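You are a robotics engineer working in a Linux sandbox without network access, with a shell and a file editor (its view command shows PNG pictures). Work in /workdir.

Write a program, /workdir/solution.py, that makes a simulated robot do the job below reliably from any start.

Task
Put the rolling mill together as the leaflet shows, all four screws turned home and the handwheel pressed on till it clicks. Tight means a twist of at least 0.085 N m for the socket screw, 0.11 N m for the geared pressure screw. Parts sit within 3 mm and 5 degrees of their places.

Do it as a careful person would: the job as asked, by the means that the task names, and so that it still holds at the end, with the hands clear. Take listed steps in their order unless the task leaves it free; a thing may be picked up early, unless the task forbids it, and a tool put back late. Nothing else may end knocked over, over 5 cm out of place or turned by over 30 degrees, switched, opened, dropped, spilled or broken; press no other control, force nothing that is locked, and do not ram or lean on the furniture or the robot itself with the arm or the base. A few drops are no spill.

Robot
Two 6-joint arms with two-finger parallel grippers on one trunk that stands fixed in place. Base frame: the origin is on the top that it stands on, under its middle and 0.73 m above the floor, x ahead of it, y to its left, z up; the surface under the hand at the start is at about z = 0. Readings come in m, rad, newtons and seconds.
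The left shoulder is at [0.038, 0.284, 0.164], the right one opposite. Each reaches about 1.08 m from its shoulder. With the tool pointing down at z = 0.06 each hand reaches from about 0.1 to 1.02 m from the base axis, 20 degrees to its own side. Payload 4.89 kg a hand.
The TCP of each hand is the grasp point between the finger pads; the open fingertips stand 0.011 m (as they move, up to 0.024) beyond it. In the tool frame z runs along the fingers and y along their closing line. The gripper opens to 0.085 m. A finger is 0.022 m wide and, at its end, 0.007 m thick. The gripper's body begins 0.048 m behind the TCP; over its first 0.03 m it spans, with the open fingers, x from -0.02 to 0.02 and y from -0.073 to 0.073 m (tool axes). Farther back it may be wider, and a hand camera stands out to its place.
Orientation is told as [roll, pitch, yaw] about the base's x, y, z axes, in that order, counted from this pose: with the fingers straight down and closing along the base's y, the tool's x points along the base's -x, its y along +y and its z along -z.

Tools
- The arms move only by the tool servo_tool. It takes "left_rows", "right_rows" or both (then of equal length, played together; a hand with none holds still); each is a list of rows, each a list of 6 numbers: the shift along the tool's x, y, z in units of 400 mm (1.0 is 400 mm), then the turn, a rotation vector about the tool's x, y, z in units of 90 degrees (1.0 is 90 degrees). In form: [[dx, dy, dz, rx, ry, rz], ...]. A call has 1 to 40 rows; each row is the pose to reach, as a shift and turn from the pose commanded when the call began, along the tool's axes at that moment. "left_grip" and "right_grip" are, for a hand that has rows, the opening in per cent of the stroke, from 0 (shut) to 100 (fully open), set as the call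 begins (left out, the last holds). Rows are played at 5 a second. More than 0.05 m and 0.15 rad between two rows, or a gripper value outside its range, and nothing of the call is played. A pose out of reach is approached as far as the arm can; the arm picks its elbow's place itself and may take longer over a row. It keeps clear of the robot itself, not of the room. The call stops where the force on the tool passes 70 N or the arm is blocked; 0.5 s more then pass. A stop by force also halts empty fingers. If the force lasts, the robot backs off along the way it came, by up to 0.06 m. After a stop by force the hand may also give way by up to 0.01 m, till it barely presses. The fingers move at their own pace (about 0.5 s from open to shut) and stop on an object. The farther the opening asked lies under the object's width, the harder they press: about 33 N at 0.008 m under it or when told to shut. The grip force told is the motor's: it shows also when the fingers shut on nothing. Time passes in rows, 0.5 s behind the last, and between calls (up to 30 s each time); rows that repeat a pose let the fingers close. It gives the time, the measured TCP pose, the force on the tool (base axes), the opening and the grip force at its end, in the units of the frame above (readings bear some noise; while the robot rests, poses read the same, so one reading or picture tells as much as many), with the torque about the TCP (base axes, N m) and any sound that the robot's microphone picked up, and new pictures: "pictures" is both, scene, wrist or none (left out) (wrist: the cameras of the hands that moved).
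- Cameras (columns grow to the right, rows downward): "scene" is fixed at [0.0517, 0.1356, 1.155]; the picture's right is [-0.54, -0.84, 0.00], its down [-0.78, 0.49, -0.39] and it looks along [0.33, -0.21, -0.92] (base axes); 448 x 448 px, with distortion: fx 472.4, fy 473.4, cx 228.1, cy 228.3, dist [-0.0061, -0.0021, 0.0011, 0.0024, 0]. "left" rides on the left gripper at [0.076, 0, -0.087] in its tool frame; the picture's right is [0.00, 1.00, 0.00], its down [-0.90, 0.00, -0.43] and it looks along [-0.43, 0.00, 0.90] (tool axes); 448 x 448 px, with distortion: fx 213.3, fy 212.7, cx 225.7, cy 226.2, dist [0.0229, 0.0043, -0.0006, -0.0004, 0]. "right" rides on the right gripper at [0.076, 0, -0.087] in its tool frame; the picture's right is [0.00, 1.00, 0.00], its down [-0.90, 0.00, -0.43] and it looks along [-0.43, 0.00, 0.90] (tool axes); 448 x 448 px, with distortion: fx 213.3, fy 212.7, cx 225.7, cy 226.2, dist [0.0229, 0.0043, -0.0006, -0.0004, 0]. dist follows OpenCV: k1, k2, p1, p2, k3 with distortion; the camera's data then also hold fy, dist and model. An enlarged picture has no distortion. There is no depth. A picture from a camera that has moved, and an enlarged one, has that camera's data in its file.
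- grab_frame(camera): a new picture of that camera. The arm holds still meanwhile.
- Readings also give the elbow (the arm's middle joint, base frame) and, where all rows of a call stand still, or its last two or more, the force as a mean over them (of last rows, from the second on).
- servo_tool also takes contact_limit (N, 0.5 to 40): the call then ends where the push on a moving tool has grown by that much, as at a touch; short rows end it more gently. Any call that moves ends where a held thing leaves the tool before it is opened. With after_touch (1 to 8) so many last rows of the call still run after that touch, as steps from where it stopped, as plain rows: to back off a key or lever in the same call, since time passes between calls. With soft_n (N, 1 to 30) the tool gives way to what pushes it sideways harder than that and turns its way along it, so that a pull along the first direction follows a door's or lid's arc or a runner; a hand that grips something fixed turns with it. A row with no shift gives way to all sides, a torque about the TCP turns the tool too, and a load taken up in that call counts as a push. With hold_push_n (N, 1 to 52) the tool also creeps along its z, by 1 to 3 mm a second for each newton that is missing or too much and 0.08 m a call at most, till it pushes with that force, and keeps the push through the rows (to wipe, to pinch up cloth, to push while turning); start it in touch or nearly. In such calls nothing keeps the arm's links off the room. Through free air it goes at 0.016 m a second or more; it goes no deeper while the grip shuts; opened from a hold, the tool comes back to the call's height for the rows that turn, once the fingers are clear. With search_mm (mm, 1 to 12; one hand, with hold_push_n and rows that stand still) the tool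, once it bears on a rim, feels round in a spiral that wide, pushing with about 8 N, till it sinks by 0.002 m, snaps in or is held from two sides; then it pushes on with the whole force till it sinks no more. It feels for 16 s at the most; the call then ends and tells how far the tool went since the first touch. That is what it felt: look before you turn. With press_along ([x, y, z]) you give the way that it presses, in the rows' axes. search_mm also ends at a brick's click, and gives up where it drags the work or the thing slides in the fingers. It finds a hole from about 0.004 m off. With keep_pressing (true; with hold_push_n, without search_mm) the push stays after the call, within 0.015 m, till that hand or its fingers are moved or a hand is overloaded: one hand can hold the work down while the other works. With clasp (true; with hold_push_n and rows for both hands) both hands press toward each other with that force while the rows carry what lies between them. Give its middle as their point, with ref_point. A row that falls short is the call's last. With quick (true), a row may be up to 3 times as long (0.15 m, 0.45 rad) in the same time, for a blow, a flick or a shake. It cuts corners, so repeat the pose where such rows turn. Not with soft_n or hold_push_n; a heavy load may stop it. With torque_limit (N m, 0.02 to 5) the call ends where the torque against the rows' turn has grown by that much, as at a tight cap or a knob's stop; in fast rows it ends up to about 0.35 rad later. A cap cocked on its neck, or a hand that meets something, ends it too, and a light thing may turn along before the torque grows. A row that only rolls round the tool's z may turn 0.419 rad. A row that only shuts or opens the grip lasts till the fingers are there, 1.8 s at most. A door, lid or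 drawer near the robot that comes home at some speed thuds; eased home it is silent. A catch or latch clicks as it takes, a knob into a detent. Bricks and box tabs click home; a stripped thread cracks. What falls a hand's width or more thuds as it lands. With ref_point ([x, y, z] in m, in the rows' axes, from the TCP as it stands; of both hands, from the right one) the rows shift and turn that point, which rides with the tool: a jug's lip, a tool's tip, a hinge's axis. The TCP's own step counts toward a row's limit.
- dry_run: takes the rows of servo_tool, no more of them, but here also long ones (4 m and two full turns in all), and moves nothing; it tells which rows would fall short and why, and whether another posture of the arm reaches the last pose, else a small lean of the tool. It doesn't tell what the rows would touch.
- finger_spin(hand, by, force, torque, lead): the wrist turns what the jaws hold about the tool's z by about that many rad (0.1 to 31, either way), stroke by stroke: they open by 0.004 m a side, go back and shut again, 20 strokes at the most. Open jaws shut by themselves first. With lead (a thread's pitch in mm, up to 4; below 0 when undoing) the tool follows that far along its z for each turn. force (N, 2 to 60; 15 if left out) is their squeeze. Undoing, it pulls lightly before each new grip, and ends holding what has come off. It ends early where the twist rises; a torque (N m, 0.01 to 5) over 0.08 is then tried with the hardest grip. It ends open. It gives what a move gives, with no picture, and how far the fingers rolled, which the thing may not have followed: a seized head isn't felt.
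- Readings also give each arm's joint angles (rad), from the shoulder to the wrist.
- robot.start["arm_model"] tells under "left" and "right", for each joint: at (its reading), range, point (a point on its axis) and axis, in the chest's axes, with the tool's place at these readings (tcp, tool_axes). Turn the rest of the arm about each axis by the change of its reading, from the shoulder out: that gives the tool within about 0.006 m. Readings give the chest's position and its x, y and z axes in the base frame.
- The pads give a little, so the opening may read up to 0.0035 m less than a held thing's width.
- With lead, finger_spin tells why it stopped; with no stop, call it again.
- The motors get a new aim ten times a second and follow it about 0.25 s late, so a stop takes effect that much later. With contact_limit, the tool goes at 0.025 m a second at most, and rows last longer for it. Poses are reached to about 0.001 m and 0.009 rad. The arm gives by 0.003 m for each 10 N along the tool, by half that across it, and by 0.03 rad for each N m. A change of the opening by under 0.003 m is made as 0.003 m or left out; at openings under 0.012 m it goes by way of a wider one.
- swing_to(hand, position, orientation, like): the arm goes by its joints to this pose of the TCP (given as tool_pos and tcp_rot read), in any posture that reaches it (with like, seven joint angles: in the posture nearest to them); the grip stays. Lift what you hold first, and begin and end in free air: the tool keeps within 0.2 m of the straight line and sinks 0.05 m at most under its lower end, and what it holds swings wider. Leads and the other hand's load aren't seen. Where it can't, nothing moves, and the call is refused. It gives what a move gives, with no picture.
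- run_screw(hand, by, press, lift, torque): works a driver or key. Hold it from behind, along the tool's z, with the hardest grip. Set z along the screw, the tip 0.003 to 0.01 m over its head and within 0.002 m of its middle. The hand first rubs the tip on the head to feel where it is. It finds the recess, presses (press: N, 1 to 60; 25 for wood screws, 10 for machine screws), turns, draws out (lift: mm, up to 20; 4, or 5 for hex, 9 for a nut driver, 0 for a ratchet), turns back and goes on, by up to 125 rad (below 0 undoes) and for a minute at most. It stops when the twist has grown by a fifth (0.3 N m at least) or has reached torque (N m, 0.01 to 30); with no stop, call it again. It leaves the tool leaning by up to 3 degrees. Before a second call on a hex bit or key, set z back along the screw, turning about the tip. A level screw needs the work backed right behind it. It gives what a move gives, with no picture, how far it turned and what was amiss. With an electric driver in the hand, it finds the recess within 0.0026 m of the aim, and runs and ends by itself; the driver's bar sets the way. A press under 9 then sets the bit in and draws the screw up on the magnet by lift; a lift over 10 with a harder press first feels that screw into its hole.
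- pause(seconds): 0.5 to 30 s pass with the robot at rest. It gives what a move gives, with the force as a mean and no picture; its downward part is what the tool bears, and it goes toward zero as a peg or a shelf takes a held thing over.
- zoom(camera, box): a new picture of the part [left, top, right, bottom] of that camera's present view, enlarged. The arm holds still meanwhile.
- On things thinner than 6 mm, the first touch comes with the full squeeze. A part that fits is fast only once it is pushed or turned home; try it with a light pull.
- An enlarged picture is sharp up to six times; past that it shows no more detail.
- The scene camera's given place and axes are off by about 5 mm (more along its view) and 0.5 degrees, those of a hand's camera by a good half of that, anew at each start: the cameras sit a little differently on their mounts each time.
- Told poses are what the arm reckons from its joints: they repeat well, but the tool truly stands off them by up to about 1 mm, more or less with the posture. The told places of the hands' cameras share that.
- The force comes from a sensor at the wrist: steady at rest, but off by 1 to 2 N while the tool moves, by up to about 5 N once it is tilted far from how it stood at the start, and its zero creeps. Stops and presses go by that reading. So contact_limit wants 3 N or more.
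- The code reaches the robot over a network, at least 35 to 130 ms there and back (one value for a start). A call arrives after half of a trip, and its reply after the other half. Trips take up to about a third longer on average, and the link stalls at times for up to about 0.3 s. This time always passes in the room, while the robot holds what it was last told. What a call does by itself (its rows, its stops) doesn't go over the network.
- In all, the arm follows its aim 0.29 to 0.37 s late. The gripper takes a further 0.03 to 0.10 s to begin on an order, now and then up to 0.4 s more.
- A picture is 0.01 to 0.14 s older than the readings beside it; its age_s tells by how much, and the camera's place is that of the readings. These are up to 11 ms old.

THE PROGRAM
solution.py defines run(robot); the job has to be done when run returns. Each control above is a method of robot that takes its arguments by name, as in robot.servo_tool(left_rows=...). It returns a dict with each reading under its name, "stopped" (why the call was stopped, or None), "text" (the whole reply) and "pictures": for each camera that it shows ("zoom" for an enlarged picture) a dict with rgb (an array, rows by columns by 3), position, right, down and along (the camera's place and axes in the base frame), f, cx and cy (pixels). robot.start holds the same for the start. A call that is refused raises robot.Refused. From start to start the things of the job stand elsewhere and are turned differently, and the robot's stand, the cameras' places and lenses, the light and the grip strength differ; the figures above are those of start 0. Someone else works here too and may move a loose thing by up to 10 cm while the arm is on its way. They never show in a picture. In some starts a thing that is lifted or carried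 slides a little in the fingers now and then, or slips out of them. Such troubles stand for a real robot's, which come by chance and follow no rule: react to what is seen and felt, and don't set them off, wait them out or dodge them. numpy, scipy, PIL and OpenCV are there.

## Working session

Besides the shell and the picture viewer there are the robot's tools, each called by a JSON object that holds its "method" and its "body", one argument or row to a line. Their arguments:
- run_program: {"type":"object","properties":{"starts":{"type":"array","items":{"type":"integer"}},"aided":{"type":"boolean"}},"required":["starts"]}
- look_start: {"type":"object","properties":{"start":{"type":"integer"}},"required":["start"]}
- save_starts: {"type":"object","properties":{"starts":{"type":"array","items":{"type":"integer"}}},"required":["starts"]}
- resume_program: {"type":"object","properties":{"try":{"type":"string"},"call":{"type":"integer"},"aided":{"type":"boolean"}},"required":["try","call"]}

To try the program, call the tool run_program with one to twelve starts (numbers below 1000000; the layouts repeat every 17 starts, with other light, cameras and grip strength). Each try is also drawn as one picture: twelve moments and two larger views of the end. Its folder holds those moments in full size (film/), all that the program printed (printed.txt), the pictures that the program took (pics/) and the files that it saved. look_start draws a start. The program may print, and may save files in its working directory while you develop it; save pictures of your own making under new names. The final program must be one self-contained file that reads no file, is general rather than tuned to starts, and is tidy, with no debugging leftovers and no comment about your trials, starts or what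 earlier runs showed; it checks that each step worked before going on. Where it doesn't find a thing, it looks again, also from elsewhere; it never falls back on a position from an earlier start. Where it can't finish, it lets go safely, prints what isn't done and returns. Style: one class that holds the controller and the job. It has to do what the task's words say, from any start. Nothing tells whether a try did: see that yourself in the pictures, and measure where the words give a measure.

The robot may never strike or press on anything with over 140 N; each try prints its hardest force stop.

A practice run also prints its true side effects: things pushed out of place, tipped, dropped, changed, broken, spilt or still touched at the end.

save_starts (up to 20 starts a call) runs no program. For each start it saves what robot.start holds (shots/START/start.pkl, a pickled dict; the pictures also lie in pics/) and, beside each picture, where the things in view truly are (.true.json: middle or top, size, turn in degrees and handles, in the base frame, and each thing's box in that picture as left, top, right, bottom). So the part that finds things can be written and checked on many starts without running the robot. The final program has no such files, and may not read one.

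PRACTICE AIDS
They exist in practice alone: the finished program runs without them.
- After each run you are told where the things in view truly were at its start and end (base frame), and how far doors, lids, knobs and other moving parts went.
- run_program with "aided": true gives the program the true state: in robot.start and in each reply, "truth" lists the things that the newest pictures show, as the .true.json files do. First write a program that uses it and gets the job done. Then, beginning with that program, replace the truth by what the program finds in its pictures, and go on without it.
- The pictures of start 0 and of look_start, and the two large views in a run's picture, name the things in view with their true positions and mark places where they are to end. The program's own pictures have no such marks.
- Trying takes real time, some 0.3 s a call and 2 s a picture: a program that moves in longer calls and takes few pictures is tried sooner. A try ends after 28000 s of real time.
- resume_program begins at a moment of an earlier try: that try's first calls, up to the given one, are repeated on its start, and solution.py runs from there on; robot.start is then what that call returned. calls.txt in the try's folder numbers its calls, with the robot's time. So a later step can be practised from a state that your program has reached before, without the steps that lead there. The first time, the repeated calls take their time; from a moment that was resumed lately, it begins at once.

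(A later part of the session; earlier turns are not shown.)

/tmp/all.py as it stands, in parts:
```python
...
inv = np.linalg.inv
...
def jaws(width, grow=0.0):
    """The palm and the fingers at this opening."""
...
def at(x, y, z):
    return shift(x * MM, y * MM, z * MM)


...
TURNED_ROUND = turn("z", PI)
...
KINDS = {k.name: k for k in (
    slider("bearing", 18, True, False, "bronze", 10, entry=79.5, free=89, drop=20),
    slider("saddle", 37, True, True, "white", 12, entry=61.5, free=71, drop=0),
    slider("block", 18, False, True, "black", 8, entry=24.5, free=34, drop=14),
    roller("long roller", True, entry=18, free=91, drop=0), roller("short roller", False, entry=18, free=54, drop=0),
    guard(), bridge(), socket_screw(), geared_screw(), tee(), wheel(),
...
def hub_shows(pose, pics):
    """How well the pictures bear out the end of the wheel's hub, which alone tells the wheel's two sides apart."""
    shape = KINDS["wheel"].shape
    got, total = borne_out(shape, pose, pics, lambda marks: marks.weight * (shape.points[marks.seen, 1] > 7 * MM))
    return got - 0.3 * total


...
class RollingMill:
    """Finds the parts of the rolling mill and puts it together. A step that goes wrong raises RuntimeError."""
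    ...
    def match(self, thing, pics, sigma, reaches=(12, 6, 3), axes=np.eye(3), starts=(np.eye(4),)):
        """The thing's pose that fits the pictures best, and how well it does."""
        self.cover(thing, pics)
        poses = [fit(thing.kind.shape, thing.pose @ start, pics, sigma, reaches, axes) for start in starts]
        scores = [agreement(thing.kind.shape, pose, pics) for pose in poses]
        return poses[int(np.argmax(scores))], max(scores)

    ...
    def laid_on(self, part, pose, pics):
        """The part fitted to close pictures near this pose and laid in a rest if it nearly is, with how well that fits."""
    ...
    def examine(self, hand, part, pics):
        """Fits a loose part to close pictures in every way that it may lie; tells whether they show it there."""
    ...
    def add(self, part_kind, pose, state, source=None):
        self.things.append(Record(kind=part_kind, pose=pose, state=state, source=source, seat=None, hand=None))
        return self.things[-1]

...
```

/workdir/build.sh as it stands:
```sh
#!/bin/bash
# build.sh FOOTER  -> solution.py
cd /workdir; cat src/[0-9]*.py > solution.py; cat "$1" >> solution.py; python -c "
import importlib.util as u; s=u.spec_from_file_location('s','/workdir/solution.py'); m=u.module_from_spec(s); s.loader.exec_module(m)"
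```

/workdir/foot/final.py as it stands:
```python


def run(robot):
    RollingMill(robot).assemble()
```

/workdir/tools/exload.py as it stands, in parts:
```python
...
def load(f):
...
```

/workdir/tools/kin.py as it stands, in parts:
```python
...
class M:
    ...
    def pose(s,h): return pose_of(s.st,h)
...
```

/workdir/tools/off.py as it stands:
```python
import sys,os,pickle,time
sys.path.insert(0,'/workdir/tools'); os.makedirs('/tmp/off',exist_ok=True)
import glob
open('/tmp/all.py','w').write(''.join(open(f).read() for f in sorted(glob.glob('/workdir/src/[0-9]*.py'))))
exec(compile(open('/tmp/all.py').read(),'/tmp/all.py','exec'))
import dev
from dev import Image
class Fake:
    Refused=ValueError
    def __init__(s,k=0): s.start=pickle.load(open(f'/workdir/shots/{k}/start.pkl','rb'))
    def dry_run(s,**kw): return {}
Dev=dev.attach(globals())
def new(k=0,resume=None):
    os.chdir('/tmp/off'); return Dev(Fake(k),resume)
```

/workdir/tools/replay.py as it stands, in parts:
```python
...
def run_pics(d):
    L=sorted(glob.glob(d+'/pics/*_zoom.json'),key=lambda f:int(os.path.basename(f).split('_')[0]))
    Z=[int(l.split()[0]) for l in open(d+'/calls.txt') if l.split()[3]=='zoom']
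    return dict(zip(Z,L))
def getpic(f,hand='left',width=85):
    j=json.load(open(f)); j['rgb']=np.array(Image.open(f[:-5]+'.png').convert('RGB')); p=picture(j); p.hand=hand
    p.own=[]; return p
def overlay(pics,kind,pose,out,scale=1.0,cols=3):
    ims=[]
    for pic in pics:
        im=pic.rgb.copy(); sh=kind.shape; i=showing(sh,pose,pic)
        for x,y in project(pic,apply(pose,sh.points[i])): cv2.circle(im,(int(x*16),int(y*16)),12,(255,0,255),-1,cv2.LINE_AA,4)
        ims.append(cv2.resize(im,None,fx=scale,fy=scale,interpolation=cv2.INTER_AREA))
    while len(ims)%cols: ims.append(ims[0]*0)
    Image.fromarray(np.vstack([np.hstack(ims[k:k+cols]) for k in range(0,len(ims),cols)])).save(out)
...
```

```bash
cd /workdir; cat > tools/wheel106.py <<'E'
exec(open('/workdir/tools/replay.py').read())
W=KINDS['wheel']; D=pickle.load(open('/workdir/runs/041_start70/ex_0904.pkl','rb'))
d='/workdir/runs/042_start106'; pose=at(481,-484,53); fy=-280
R=run_pics(d)
def aimed(f,t,tol):
    j=json.load(open(f)); v=np.array(t)-j['position']; z=v@j['along']
    return z>0 and np.hypot(j['cx']+j['f']*(v@j['right'])/z-224,j['cy']+j['f']*(v@j['down'])/z-224)*z/j['f']<tol and 0.06<224*z/j['f']<0.095
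C=[c for c in R if c>700 and aimed(R[c],pose[:3,3],0.022)][:4]; C=[c for c in C if c<C[0]+10]; print(C)
m=RollingMill(Fake(0)); m.table=0.0; m.set_frame=lambda p:None; m.frame=m.add(KINDS['bridged frame'],at(378,fy,0),'fixed'); m.cameras['right'].shade=D['shade']['right']
pics=[getpic(R[c],'right') for c in C]
for p in pics: p.own=[(jaws(32,2.0),p.told@inv(m.cameras['right'].mount))]
m.add(KINDS['board'],pose@at(0,0,-53),'fixed')
part=m.add(W,pose,'loose')
a=m.laid_on(part,pose,pics); b=m.laid_on(part,pose@TURNED_ROUND,pics)
for f in (a,b): print(f.pose[:3,3]*1000,f.pose[:3,1],f.score,f.merit,[round(hub_shows(f.pose,[p]),1) for p in pics])
part.pose=pose; ok=m.examine('right',part,pics); print(part.pose[:3,3]*1000,[round(hub_shows(part.pose,[p]),1) for p in pics],[round(hub_shows(part.pose@TURNED_ROUND,[p]),1) for p in pics])
overlay(pics,W,part.pose,'/tmp/w.png',1.0,3)
E
python tools/wheel106.py; cat runs/042_start106/printed.txt
```

```text
[969, 973, 978]
[ 478.84 -481.26   51.49] [0.01 1.   0.  ] 0.4724734976488579 109.9192738221222 [np.float64(5.9), np.float64(2.8), np.float64(-2.1)]
[ 478.81 -481.27   51.56] [-0.01 -1.   -0.  ] 0.4129197516942971 80.05043141632882 [np.float64(-1.3), np.float64(-3.4), np.float64(-4.0)]
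[ 478.1  -481.97   53.  ] [np.float64(-8.5), np.float64(-2.8), np.float64(-1.6)] [np.float64(-1.4), np.float64(-4.1), np.float64(-3.7)]
trying again: the bearing slipped out
The bearing is fitted.
The bearing is fitted.
The long roller is fitted.
The saddle is fitted.
The saddle is fitted.
The short roller is fitted.
The block is fitted.
The block is fitted.
The guard is fitted.
The bridge is fitted.
The socket screw is fitted.
The socket screw is fitted.
The geared screw is fitted.
The geared screw is fitted.
The tee is fitted.
The wheel is fitted.
The rolling mill is put together.
```

View /tmp/w.png

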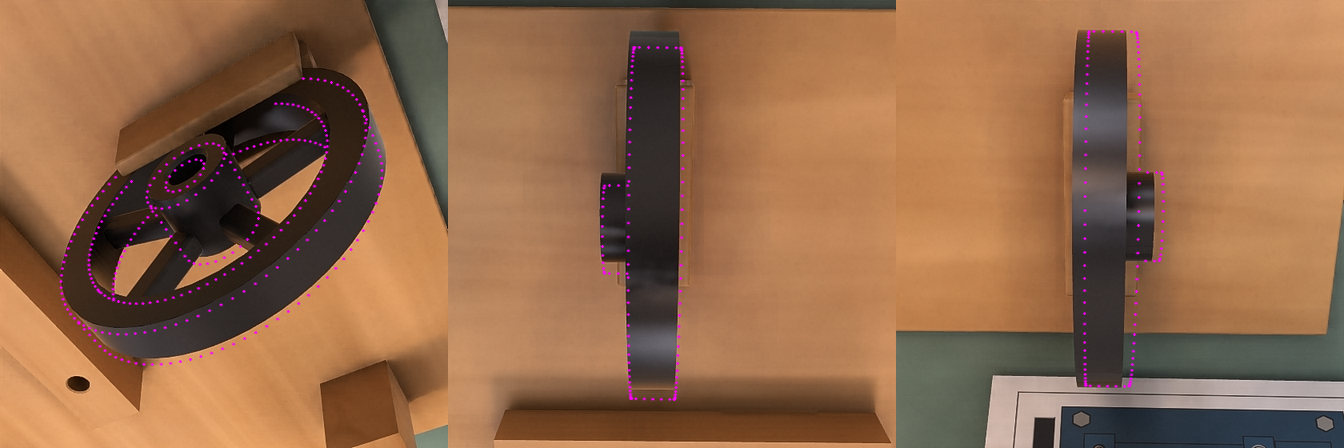

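```bash
cd /workdir; cat > tools/hubtest3.py <<'E'
exec(open('/workdir/tools/replay.py').read())
W=KINDS['wheel']; rng=np.random.default_rng(0)
H={0:(462,-292,1),2:(435,-270,-4),8:(478,-276,-1),1:(481,-680,0),4:(481,-480,0),5:(481,-480,0),6:(481,-580,0),10:(481,-580,0),11:(481,-330,0)}
FY={1:-480,4:-280,5:-280,6:-380,10:-380,11:-130}
allp=[]
for d in sorted(glob.glob('/workdir/runs/04[02345]_start*')):
    lay=int(d.split('start')[-1])%17; x,y,a=H.get(lay,(481,-280,0)); pose=at(x,y-4,53); fy=FY.get(lay,-80)
    R=run_pics(d); m=RollingMill(Fake(0)); m.set_frame=lambda p:None; m.frame=m.add(KINDS['bridged frame'],at(378,fy,0),'fixed'); part=m.add(W,pose,'loose')
    def aimed(f,t,tol):
        j=json.load(open(f)); v=np.array(t)-j['position']; z=v@j['along']
        return z>0 and np.hypot(j['cx']+j['f']*(v@j['right'])/z-224,j['cy']+j['f']*(v@j['down'])/z-224)*z/j['f']<tol and 0.05<224*z/j['f']<0.095
    C=[c for c in R if c>700 and aimed(R[c],pose[:3,3],0.022)][:4]
    if not C: continue
    C=[c for c in C if c<C[0]+10]
    hp=at(378,fy-80-36,65.5); I=[c for c in R if C[-1]<c<C[-1]+16 and aimed(R[c],hp[:3,3],0.03)][:1]
    if not I: print(d[14:],'none'); continue
    p=getpic(R[I[0]],'right'); p.own=[(jaws(12,2.0),p.told@inv(m.cameras['right'].mount))]
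    res=[]
    for flip in (np.eye(4),TURNED_ROUND):
        part.pose=hp@flip; q,s=m.match(part,[p],[0.003,0.002,0.003,0.03,0.06,0.05],(24,12,6,3),starts=[at(a,b,0) for a in (0,-8,8) for b in (0,)])
        res.append('score %.2f held %.1f other %.1f'%(s,hub_shows(q,[p]),hub_shows(q@TURNED_ROUND,[p])))
    print(d[14:],I[0],' | '.join(res),flush=True)
E
python tools/hubtest3.py
```

```text
040_start68 1153 score 0.53 held -2.9 other 4.3 | score 0.63 held 4.5 other -2.9
040_start75 945 score 0.66 held 5.6 other -3.0 | score 0.53 held -3.0 other 5.2
040_start82 1159 score 0.64 held 4.8 other -3.0 | score 0.52 held -3.0 other 4.2
042_start102 1040 score 0.67 held 5.4 other -1.9 | score 0.55 held -1.9 other 5.0
042_start103 978 score 0.65 held 6.9 other -3.1 | score 0.52 held -3.1 other 5.8
042_start106 986 score 0.67 held 5.6 other -3.0 | score 0.58 held -3.0 other 4.7
042_start118 855 score 0.71 held 5.8 other -3.0 | score 0.58 held -3.0 other 3.9
043_start105 881 score 0.67 held 5.7 other -3.0 | score 0.52 held -3.0 other 5.3
043_start107 864 score 0.72 held 5.3 other -3.0 | score 0.54 held -3.0 other 2.1
043_start109 934 score 0.67 held 5.5 other -3.0 | score 0.55 held -3.0 other 3.7
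043_start117 1020 score 0.63 held 4.7 other -3.5 | score 0.50 held -3.4 other 4.4
044_start111 900 score 0.74 held 6.4 other -2.9 | score 0.59 held -3.0 other 4.2
044_start113 910 score 0.64 held 5.6 other -2.9 | score 0.51 held -3.0 other 5.2
044_start114 854 score 0.72 held 8.0 other -3.1 | score 0.60 held -3.2 other -3.8
044_start115 946 score 0.67 held 5.0 other -3.0 | score 0.56 held -3.0 other 4.8
045_start104 918 score 0.48 held -2.7 other -1.5 | score 0.62 held 3.4 other -3.3
045_start108 863 score 0.74 held 6.7 other -3.0 | score 0.58 held -3.4 other 3.1
045_start110 1032 score 0.70 held 5.8 other -3.0 | score 0.57 held -3.0 other 4.3
045_start112 876 score 0.74 held 6.2 other -3.0 | score 0.60 held -2.9 other 6.0
045_start116 917 score 0.64 held 5.2 other -3.5 | score 0.53 held -3.5 other 4.9
```

```bash
cd /workdir; ./build.sh foot/final.py; md5sum solution.py; wc -l solution.py; awk 'length>130' solution.py | wc -l; grep -n "open(\|pickle\|truth\|import " solution.py; python -m pyflakes solution.py 2>/dev/null | head; diff /tmp/solution_042.py solution.py; cp solution.py /tmp/solution_046.py; rm -rf /tmp/src_046; cp -r src /tmp/src_046
for r in 042 043 044 045; do for d in runs/${r}_*; do echo $d $(stat -c %y $d/solution.py | cut -c12-19) $(stat -c %y $d/calls.txt | cut -c12-19) $(tail -1 $d/calls.txt); done; done
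```

```text
1eb394793b4b655a81a6f6ed40b9e07a  solution.py
2397 solution.py
0
3:import collections
4:import contextlib
5:import functools
6:import itertools
7:from types import SimpleNamespace as Record
9:import cv2
10:import numpy as np
11:from scipy.spatial import cKDTree
12:from scipy.spatial.distance import cdist
13:from scipy.spatial.transform import Rotation
565a566
> TURNED_ROUND = turn("z", PI)
1153a1155,1161
> def hub_shows(pose, pics):
>     """How well the pictures bear out the end of the wheel's hub, which alone tells the wheel's two sides apart."""
>     shape = KINDS["wheel"].shape
>     got, total = borne_out(shape, pose, pics, lambda marks: marks.weight * (shape.points[marks.seen, 1] > 7 * MM))
>     return got - 0.3 * total
> 
> 
1445a1454,1456
>         if part.kind.name == "wheel" and hub_shows(pose @ TURNED_ROUND, [pic]) > hub_shows(pose, [pic]) + 3:
>             self.held.grip, self.held.nominal = self.held.grip @ TURNED_ROUND, self.held.nominal @ TURNED_ROUND
>             raise RuntimeError("the wheel is the wrong way round")
1537c1548
<         part_kind, supposed, centre = part.kind, part.pose, middle(part)
---
>         part_kind, supposed, centre, is_wheel = part.kind, part.pose, middle(part), part.kind.name == "wheel"
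1542c1553,1554
<         fits = [self.laid_on(part, supposed, pics), *self.try_guesses(part, pics, guesses, 4)]
---
>         starts = [supposed] + [pose for pose in self.in_holder() if is_wheel and norm(pose[:3, 3] - centre) < 0.04]
>         fits = [self.laid_on(part, pose, pics) for pose in starts] + self.try_guesses(part, pics, guesses, 4)
1553a1566,1567
>         if is_wheel:
>             best = max(best, self.laid_on(part, best.pose @ TURNED_ROUND, pics), key=lambda f: hub_shows(f.pose, pics))
1609a1624,1627
>     def in_holder(self):
>         """The two ways that the wheel can stand in its holder."""
>         return [board.pose @ at(0, 0, 53) @ spin for board in self.named("board") for spin in spins("z", 2)]
> 
1682,1683c1700
<         in_holder = [board.pose @ at(0, 0, 53) @ s for board in self.named("board") for s in spins("z", 2)]
<         self.enter("wheel", pics, 1, least - 0.12, hints=in_holder)
---
>         self.enter("wheel", pics, 1, least - 0.12, hints=self.in_holder())
1843a1861,1865
>     def way_off(self, part):
>         """The direction in which a part comes free: up, unless it is the wheel and hangs on its shaft."""
>         x, y, z = apply(inv(self.frame.pose @ dict(LEAFLET_ORDER)["wheel"]), middle(part))
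>         return self.way_in(part.kind) if np.hypot(x, z) < 0.008 and abs(y) < 0.03 else Z
> 
1966d1987
<         free = self.force(hand)
1980c2001,2002
<             if self.glide(hand, shift(z=0.04) @ low, 24, 0.01) or norm(self.force(hand) - free) < 16:
---
>             lifted = shift(*0.04 * self.way_off(part)) @ low
>             if any(self.glide(hand, lifted, 24, 0.01) for _ in range(2)):
runs/042_start102 23:28:08 00:00:00 1064 1644.6 s servo_tool
runs/042_start103 23:28:09 00:00:00 1002 1468.8 s servo_tool
runs/042_start106 23:28:07 00:00:00 1010 1650.9 s servo_tool
runs/042_start118 23:28:08 00:00:00 879 1292.8 s servo_tool
runs/043_start105 00:13:01 00:00:00 906 1409.6 s servo_tool
runs/043_start107 00:12:59 00:00:00 888 1320.6 s servo_tool
runs/043_start109 00:13:01 00:00:00 958 1480.9 s servo_tool
runs/043_start117 00:12:59 00:00:00 1044 1577.2 s servo_tool
runs/044_start111 01:12:46 00:00:00 924 1347.7 s servo_tool
runs/044_start113 01:12:46 00:00:00 934 1406.3 s servo_tool
runs/044_start114 01:12:47 00:00:00 879 1343.3 s servo_tool
runs/044_start115 01:12:46 00:00:00 970 1477.6 s servo_tool
runs/045_start104 01:50:06 00:00:00 1339 1824.9 s servo_tool
runs/045_start108 01:50:05 00:00:00 887 1391.3 s servo_tool
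runs/045_start110 01:50:05 00:00:00 1065 1635.0 s servo_tool
runs/045_start112 01:50:05 00:00:00 980 1512.7 s servo_tool
runs/045_start116 01:50:29 00:00:00 941 1394.4 s servo_tool
```

{"method": "run_program", "body": {
  "starts": [119,121,120,127,123,134],
  "aided": false
}}

```text
start 119: the program ran to its end; ended at 1679 s after 1188 calls; force stops 0; side effects: none; picture: runs/046_start119/film.png
truly, at the start (base frame, m): bronze bearing middle [0.157, -0.01, 0.009], turned -71.0 degrees; bronze bearing middle [0.642, 0.243, 0.009], turned 86.0 degrees; white nylon saddle middle [0.504, 0.103, 0.019], turned -78.0 degrees; white nylon saddle middle [0.551, 0.254, 0.019], turned 110.0 degrees; black pressure block middle [0.248, 0.007, 0.009], turned 166.0 degrees; black pressure block middle [0.476, -0.03, 0.009], turned -135.0 degrees; long roller middle [0.278, 0.149, 0.031], turned -177.0 degrees; short roller middle [0.349, 0.164, 0.031], turned -177.0 degrees; red gear guard middle [0.456, 0.237, 0.059], turned 13.0 degrees; blue bridge middle [0.197, -0.094, 0.02], turned 166.0 degrees; geared tee handle middle [0.397, -0.439, 0.027], turned -169.0 degrees; socket screw middle [0.389, -0.324, 0.01], turned -174.0 degrees; socket screw middle [0.224, -0.173, 0.004], turned -175.0 degrees; geared pressure screw middle [0.31, -0.074, 0.021], turned -76.0 degrees; geared pressure screw middle [0.491, -0.154, 0.021], turned 51.0 degrees; black handwheel middle [0.462, -0.292, 0.053], turned 1.0 degrees
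truly, at the end (base frame, m): bronze bearing middle [0.378, -0.127, 0.057], turned -90.0 degrees; bronze bearing middle [0.378, -0.032, 0.057], turned 90.0 degrees; white nylon saddle middle [0.378, -0.032, 0.085], turned -90.0 degrees; white nylon saddle middle [0.378, -0.127, 0.085], turned 90.0 degrees; black pressure block middle [0.378, -0.127, 0.112], turned -89.0 degrees; long roller middle [0.378, -0.084, 0.066], turned -180.0 degrees; short roller middle [0.378, -0.074, 0.103], turned -180.0 degrees; red gear guard middle [0.378, -0.009, 0.071], turned -90.0 degrees; blue bridge middle [0.378, -0.08, 0.147], turned -90.0 degrees; geared tee handle middle [0.378, -0.08, 0.172], turned 90.0 degrees; geared pressure screw middle [0.378, -0.127, 0.143], turned -125.0 degrees; geared pressure screw middle [0.378, -0.033, 0.143], turned -36.0 degrees; black handwheel middle [0.378, -0.154, 0.066], turned -180.0 degrees; pearl thumb nut middle [0.298, 0.48, 0.121], turned -90.0 degrees; jade seed pod middle [0.298, 0.48, 0.101], turned -90.0 degrees; gilt stamen crown middle [0.298, 0.48, 0.092], turned -67.0 degrees
The bearing is fitted.
The bearing is fitted.
The long roller is fitted.
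The saddle is fitted.
The saddle is fitted.
The short roller is fitted.
The block is fitted.
The block is fitted.
The guard is fitted.
The bridge is fitted.
trying again: the socket screw is not where it was
The socket screw is fitted.
trying again: the socket screw is not where it was
trying again: the socket screw is not where it was
The socket screw is fitted.
The geared screw is fitted.
The geared screw is fitted.
The tee is fitted.
The wheel is fitted.
The rolling mill is put together.

start 121: the program ran to its end; ended at 759 s after 547 calls; force stops 0; side effects: none; picture: runs/046_start121/film.png
truly, at the start (base frame, m): bronze bearing middle [0.35, 0.136, 0.009], turned 71.0 degrees; bronze bearing middle [0.52, 0.185, 0.009], turned -20.0 degrees; white nylon saddle middle [0.649, 0.26, 0.019], turned -137.0 degrees; white nylon saddle middle [0.507, -0.083, 0.019], turned -18.0 degrees; black pressure block middle [0.419, 0.144, 0.009], turned -98.0 degrees; black pressure block middle [0.511, 0.053, 0.009], turned -84.0 degrees; long roller middle [0.193, 0.145, 0.031], turned -172.0 degrees; short roller middle [0.262, 0.166, 0.031], turned -172.0 degrees; red gear guard middle [0.393, 0.24, 0.059], turned -74.0 degrees; blue bridge middle [0.154, -0.246, 0.023], turned -118.0 degrees; geared tee handle middle [0.308, -0.433, 0.027], turned -171.0 degrees; socket screw middle [0.189, -0.112, 0.004], turned 171.0 degrees; geared pressure screw middle [0.269, -0.096, 0.021], turned 11.0 degrees; geared pressure screw middle [0.439, 0.039, 0.021], turned 103.0 degrees; black handwheel middle [0.435, -0.27, 0.053], turned -4.0 degrees; yellow hex key middle [0.423, -0.415, 0.064], turned -94.0 degrees
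truly, at the end (base frame, m): bronze bearing middle [0.378, -0.127, 0.057], turned 90.0 degrees; bronze bearing middle [0.378, -0.033, 0.057], turned -90.0 degrees; white nylon saddle middle [0.378, -0.127, 0.085], turned 90.0 degrees; white nylon saddle middle [0.378, -0.033, 0.085], turned 90.0 degrees; black pressure block middle [0.378, -0.033, 0.112], turned -91.0 degrees; black pressure block middle [0.378, -0.127, 0.112], turned -90.0 degrees; long roller middle [0.378, -0.085, 0.066], turned -180.0 degrees; short roller middle [0.378, -0.075, 0.103], turned 0.0 degrees; red gear guard middle [0.379, -0.01, 0.071], turned -90.0 degrees; blue bridge middle [0.378, -0.08, 0.147], turned -90.0 degrees; geared tee handle middle [0.308, -0.433, 0.027], turned -171.0 degrees; geared pressure screw middle [0.269, -0.096, 0.021], turned 11.0 degrees; geared pressure screw middle [0.439, 0.039, 0.021], turned 103.0 degrees; black handwheel middle [0.435, -0.27, 0.053], turned -4.0 degrees; lotus leaflet middle [0.617, 0.52, 0.133], turned -90.0 degrees
The bearing is fitted.
The bearing is fitted.
The long roller is fitted.
The saddle is fitted.
The saddle is fitted.
The short roller is fitted.
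The block is fitted.
The block is fitted.
The guard is fitted.
The bridge is fitted.
The socket screw is fitted.
trying again: the fingers missed the socket screw
Stopped: unsupported operand type(s) for -: 'float' and 'NoneType'. Not fitted: socket screw, geared screw, geared screw, tee, wheel.

start 120: the program ran to its end; ended at 1546 s after 1008 calls; force stops 0; side effects: none; picture: runs/046_start120/film.png
truly, at the start (base frame, m): bronze bearing middle [0.481, -0.404, 0.009], turned -176.0 degrees; bronze bearing middle [0.467, -0.323, 0.009], turned 108.0 degrees; white nylon saddle middle [0.452, -0.197, 0.019], turned 108.0 degrees; white nylon saddle middle [0.695, -0.239, 0.019], turned -116.0 degrees; black pressure block middle [0.273, -0.42, 0.009], turned -162.0 degrees; black pressure block middle [0.162, -0.53, 0.009], turned -102.0 degrees; long roller middle [0.198, -0.24, 0.031], turned 154.0 degrees; short roller middle [0.268, -0.262, 0.031], turned 154.0 degrees; red gear guard middle [0.468, -0.547, 0.059], turned -170.0 degrees; blue bridge middle [0.303, -0.654, 0.034], turned -117.0 degrees; geared tee handle middle [0.416, -0.877, 0.025], turned -180.0 degrees; socket screw middle [0.458, -0.609, 0.008], turned 44.0 degrees; socket screw middle [0.198, -0.85, 0.004], turned -103.0 degrees; geared pressure screw middle [0.165, -0.641, 0.021], turned -103.0 degrees; geared pressure screw middle [0.24, -0.537, 0.021], turned 149.0 degrees; black handwheel middle [0.481, -0.68, 0.053], turned 0.0 degrees
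truly, at the end (base frame, m): bronze bearing middle [0.378, -0.527, 0.057], turned 90.0 degrees; bronze bearing middle [0.378, -0.432, 0.057], turned 90.0 degrees; white nylon saddle middle [0.378, -0.432, 0.085], turned 90.0 degrees; white nylon saddle middle [0.378, -0.527, 0.085], turned 90.0 degrees; black pressure block middle [0.378, -0.432, 0.112], turned -90.0 degrees; black pressure block middle [0.378, -0.527, 0.112], turned -90.0 degrees; long roller middle [0.378, -0.484, 0.066], turned 180.0 degrees; short roller middle [0.379, -0.474, 0.103], turned 0.0 degrees; red gear guard middle [0.379, -0.41, 0.071], turned -90.0 degrees; blue bridge middle [0.378, -0.48, 0.147], turned 90.0 degrees; geared tee handle middle [0.378, -0.481, 0.172], turned 90.0 degrees; socket screw middle [0.353, -0.433, 0.132], turned 137.0 degrees; geared pressure screw middle [0.378, -0.433, 0.143], turned -48.0 degrees; geared pressure screw middle [0.378, -0.527, 0.143], turned 156.0 degrees; black handwheel middle [0.378, -0.554, 0.066], turned 180.0 degrees; yellow hex key middle [0.479, -0.826, 0.064], turned -90.0 degrees
The bearing is fitted.
The bearing is fitted.
The long roller is fitted.
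The saddle is fitted.
The saddle is fitted.
The short roller is fitted.
The block is fitted.
The block is fitted.
The guard is fitted.
The bridge is fitted.
trying again: the socket screw is not on its seat
The socket screw is fitted.
trying again: the socket screw is not where it was
trying again: the socket screw slipped out
The socket screw is fitted.
The geared screw is fitted.
The geared screw is fitted.
The tee is fitted.
The wheel is fitted.
The rolling mill is put together.

start 127: the program ran to its end; ended at 1351 s after 904 calls; force stops 0; side effects: none; picture: runs/046_start127/film.png
truly, at the start (base frame, m): bronze bearing middle [0.495, 0.274, 0.009], turned 2.0 degrees; bronze bearing middle [0.516, 0.183, 0.009], turned -107.0 degrees; white nylon saddle middle [0.372, 0.125, 0.019], turned 150.0 degrees; white nylon saddle middle [0.265, -0.027, 0.019], turned -12.0 degrees; black pressure block middle [0.488, -0.129, 0.009], turned 171.0 degrees; black pressure block middle [0.451, 0.189, 0.009], turned 127.0 degrees; long roller middle [0.19, 0.117, 0.031], turned -178.0 degrees; short roller middle [0.261, 0.131, 0.031], turned -178.0 degrees; red gear guard middle [0.616, 0.217, 0.059], turned 81.0 degrees; blue bridge middle [0.205, -0.246, 0.024], turned 45.0 degrees; geared tee handle middle [0.329, -0.435, 0.027], turned 103.0 degrees; socket screw middle [0.457, -0.33, 0.01], turned 78.0 degrees; geared pressure screw middle [0.489, 0.023, 0.021], turned 109.0 degrees; black handwheel middle [0.478, -0.276, 0.053], turned -1.0 degrees; yellow hex key middle [0.474, -0.422, 0.064], turned -91.0 degrees; rolling mill leaflet middle [0.642, -0.1, 0.133], turned -90.0 degrees
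truly, at the end (base frame, m): bronze bearing middle [0.378, -0.127, 0.057], turned -90.0 degrees; bronze bearing middle [0.378, -0.032, 0.057], turned -90.0 degrees; white nylon saddle middle [0.378, -0.127, 0.085], turned -90.0 degrees; black pressure block middle [0.378, -0.032, 0.112], turned -90.0 degrees; black pressure block middle [0.378, -0.127, 0.112], turned 90.0 degrees; long roller middle [0.378, -0.084, 0.066], turned -180.0 degrees; short roller middle [0.378, -0.074, 0.103], turned 0.0 degrees; red gear guard middle [0.378, -0.009, 0.071], turned -90.0 degrees; blue bridge middle [0.378, -0.08, 0.147], turned 90.0 degrees; geared tee handle middle [0.378, -0.079, 0.172], turned -90.0 degrees; geared pressure screw middle [0.378, -0.033, 0.143], turned 9.0 degrees; geared pressure screw middle [0.378, -0.127, 0.143], turned -28.0 degrees; black handwheel middle [0.379, -0.154, 0.066], turned -180.0 degrees; pearl thumb nut middle [0.298, 0.48, 0.121], turned -90.0 degrees; gilt stamen crown middle [0.298, 0.48, 0.092], turned -67.0 degrees; small petal ring middle [0.298, 0.48, 0.083], turned -90.0 degrees
The bearing is fitted.
The bearing is fitted.
The long roller is fitted.
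The saddle is fitted.
trying again: the fingers missed the saddle
trying again: the saddle is not where it was
The saddle is fitted.
The short roller is fitted.
The block is fitted.
The block is fitted.
The guard is fitted.
The bridge is fitted.
The socket screw is fitted.
The socket screw is fitted.
The geared screw is fitted.
The geared screw is fitted.
The tee is fitted.
The wheel is fitted.
The rolling mill is put together.

start 123: the program ran to its end; ended at 1752 s after 1116 calls; force stops 0; side effects: none; picture: runs/046_start123/film.png
truly, at the start (base frame, m): bronze bearing middle [0.466, 0.149, 0.009], turned -58.0 degrees; bronze bearing middle [0.571, -0.056, 0.009], turned -153.0 degrees; white nylon saddle middle [0.073, -0.062, 0.019], turned -111.0 degrees; white nylon saddle middle [0.489, 0.027, 0.019], turned -42.0 degrees; black pressure block middle [0.644, -0.042, 0.009], turned 2.0 degrees; black pressure block middle [0.579, 0.023, 0.009], turned -91.0 degrees; long roller middle [0.306, -0.037, 0.031], turned -174.0 degrees; short roller middle [0.377, -0.019, 0.031], turned -174.0 degrees; red gear guard middle [0.487, -0.178, 0.059], turned 101.0 degrees; blue bridge middle [0.224, -0.237, 0.02], turned -17.0 degrees; geared tee handle middle [0.114, -0.542, 0.021], turned 180.0 degrees; socket screw middle [0.514, -0.408, 0.01], turned -73.0 degrees; socket screw middle [0.486, -0.402, 0.007], turned 67.0 degrees; geared pressure screw middle [0.235, -0.382, 0.021], turned -101.0 degrees; geared pressure screw middle [0.459, -0.556, 0.027], turned 108.0 degrees; black handwheel middle [0.481, -0.48, 0.053], turned 0.0 degrees
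truly, at the end (base frame, m): bronze bearing middle [0.378, -0.327, 0.057], turned 90.0 degrees; bronze bearing middle [0.378, -0.232, 0.057], turned -90.0 degrees; white nylon saddle middle [0.378, -0.327, 0.085], turned 90.0 degrees; white nylon saddle middle [0.378, -0.232, 0.085], turned 90.0 degrees; black pressure block middle [0.378, -0.327, 0.112], turned 90.0 degrees; black pressure block middle [0.378, -0.233, 0.112], turned -91.0 degrees; long roller middle [0.378, -0.284, 0.066], turned -180.0 degrees; short roller middle [0.378, -0.274, 0.103], turned -180.0 degrees; red gear guard middle [0.378, -0.209, 0.071], turned -90.0 degrees; blue bridge middle [0.378, -0.28, 0.147], turned -90.0 degrees; geared tee handle middle [0.378, -0.28, 0.172], turned -90.0 degrees; socket screw middle [0.403, -0.327, 0.132], turned -137.0 degrees; socket screw middle [0.353, -0.233, 0.132], turned -61.0 degrees; geared pressure screw middle [0.378, -0.327, 0.143], turned -26.0 degrees; geared pressure screw middle [0.378, -0.233, 0.143], turned 60.0 degrees; black handwheel middle [0.378, -0.354, 0.066], turned -180.0 degrees
trying again: the bearing slipped out
The bearing is fitted.
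trying again: the bearing slipped out
trying again: the bearing slipped out
The bearing is fitted.
The long roller is fitted.
The saddle is fitted.
The saddle is fitted.
The short roller is fitted.
The block is fitted.
The block is fitted.
The guard is fitted.
The bridge is fitted.
The socket screw is fitted.
The socket screw is fitted.
The geared screw is fitted.
The geared screw is fitted.
The tee is fitted.
The wheel is fitted.
The rolling mill is put together.

start 134: the program ran to its end; ended at 1629 s after 1093 calls; force stops 0; side effects: none; picture: runs/046_start134/film.png
truly, at the start (base frame, m): bronze bearing middle [0.403, 0.217, 0.009], turned 1.0 degrees; bronze bearing middle [0.525, 0.168, 0.009], turned 102.0 degrees; white nylon saddle middle [0.702, 0.24, 0.019], turned -127.0 degrees; white nylon saddle middle [0.46, 0.052, 0.019], turned -83.0 degrees; black pressure block middle [0.675, 0.171, 0.009], turned 145.0 degrees; black pressure block middle [0.219, 0.0, 0.009], turned 33.0 degrees; long roller middle [0.212, 0.159, 0.031], turned 178.0 degrees; short roller middle [0.284, 0.168, 0.031], turned 178.0 degrees; red gear guard middle [0.557, 0.236, 0.059], turned 86.0 degrees; blue bridge middle [0.202, -0.42, 0.02], turned 84.0 degrees; geared tee handle middle [0.323, -0.458, 0.027], turned -27.0 degrees; socket screw middle [0.314, -0.213, 0.01], turned 83.0 degrees; socket screw middle [0.283, -0.06, 0.004], turned -121.0 degrees; geared pressure screw middle [0.493, -0.148, 0.021], turned 140.0 degrees; geared pressure screw middle [0.13, -0.132, 0.021], turned 79.0 degrees; black handwheel middle [0.481, -0.28, 0.053], turned 0.0 degrees
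truly, at the end (base frame, m): bronze bearing middle [0.378, -0.032, 0.057], turned -90.0 degrees; bronze bearing middle [0.378, -0.127, 0.057], turned 90.0 degrees; white nylon saddle middle [0.378, -0.127, 0.085], turned -90.0 degrees; white nylon saddle middle [0.378, -0.032, 0.085], turned -90.0 degrees; black pressure block middle [0.378, -0.127, 0.112], turned -90.0 degrees; long roller middle [0.378, -0.084, 0.066], turned -180.0 degrees; short roller middle [0.378, -0.075, 0.103], turned 0.0 degrees; red gear guard middle [0.379, -0.009, 0.071], turned -90.0 degrees; blue bridge middle [0.378, -0.08, 0.147], turned 90.0 degrees; geared tee handle middle [0.378, -0.081, 0.172], turned 90.0 degrees; geared pressure screw middle [0.378, -0.033, 0.143], turned 72.0 degrees; geared pressure screw middle [0.378, -0.127, 0.143], turned -20.0 degrees; black handwheel middle [0.378, -0.154, 0.066], turned -180.0 degrees; pearl thumb nut middle [0.298, 0.48, 0.121], turned -90.0 degrees; jade seed pod middle [0.298, 0.48, 0.101], turned -90.0 degrees; gilt stamen crown middle [0.298, 0.48, 0.092], turned -67.0 degrees
trying again: the fingers missed the bearing
trying again: the bearing is not where it was
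The bearing is fitted.
The bearing is fitted.
The long roller is fitted.
The saddle is fitted.
The saddle is fitted.
The short roller is fitted.
The block is fitted.
The block is fitted.
The guard is fitted.
trying again: the bridge slipped out
The bridge is fitted.
The socket screw is fitted.
trying again: the fingers don't get round the socket screw
trying again: the fingers don't get round the socket screw
trying again: the socket screw is not turned home
The socket screw is fitted.
The geared screw is fitted.
The geared screw is fitted.
The tee is fitted.
The wheel is fitted.
The rolling mill is put together.
```

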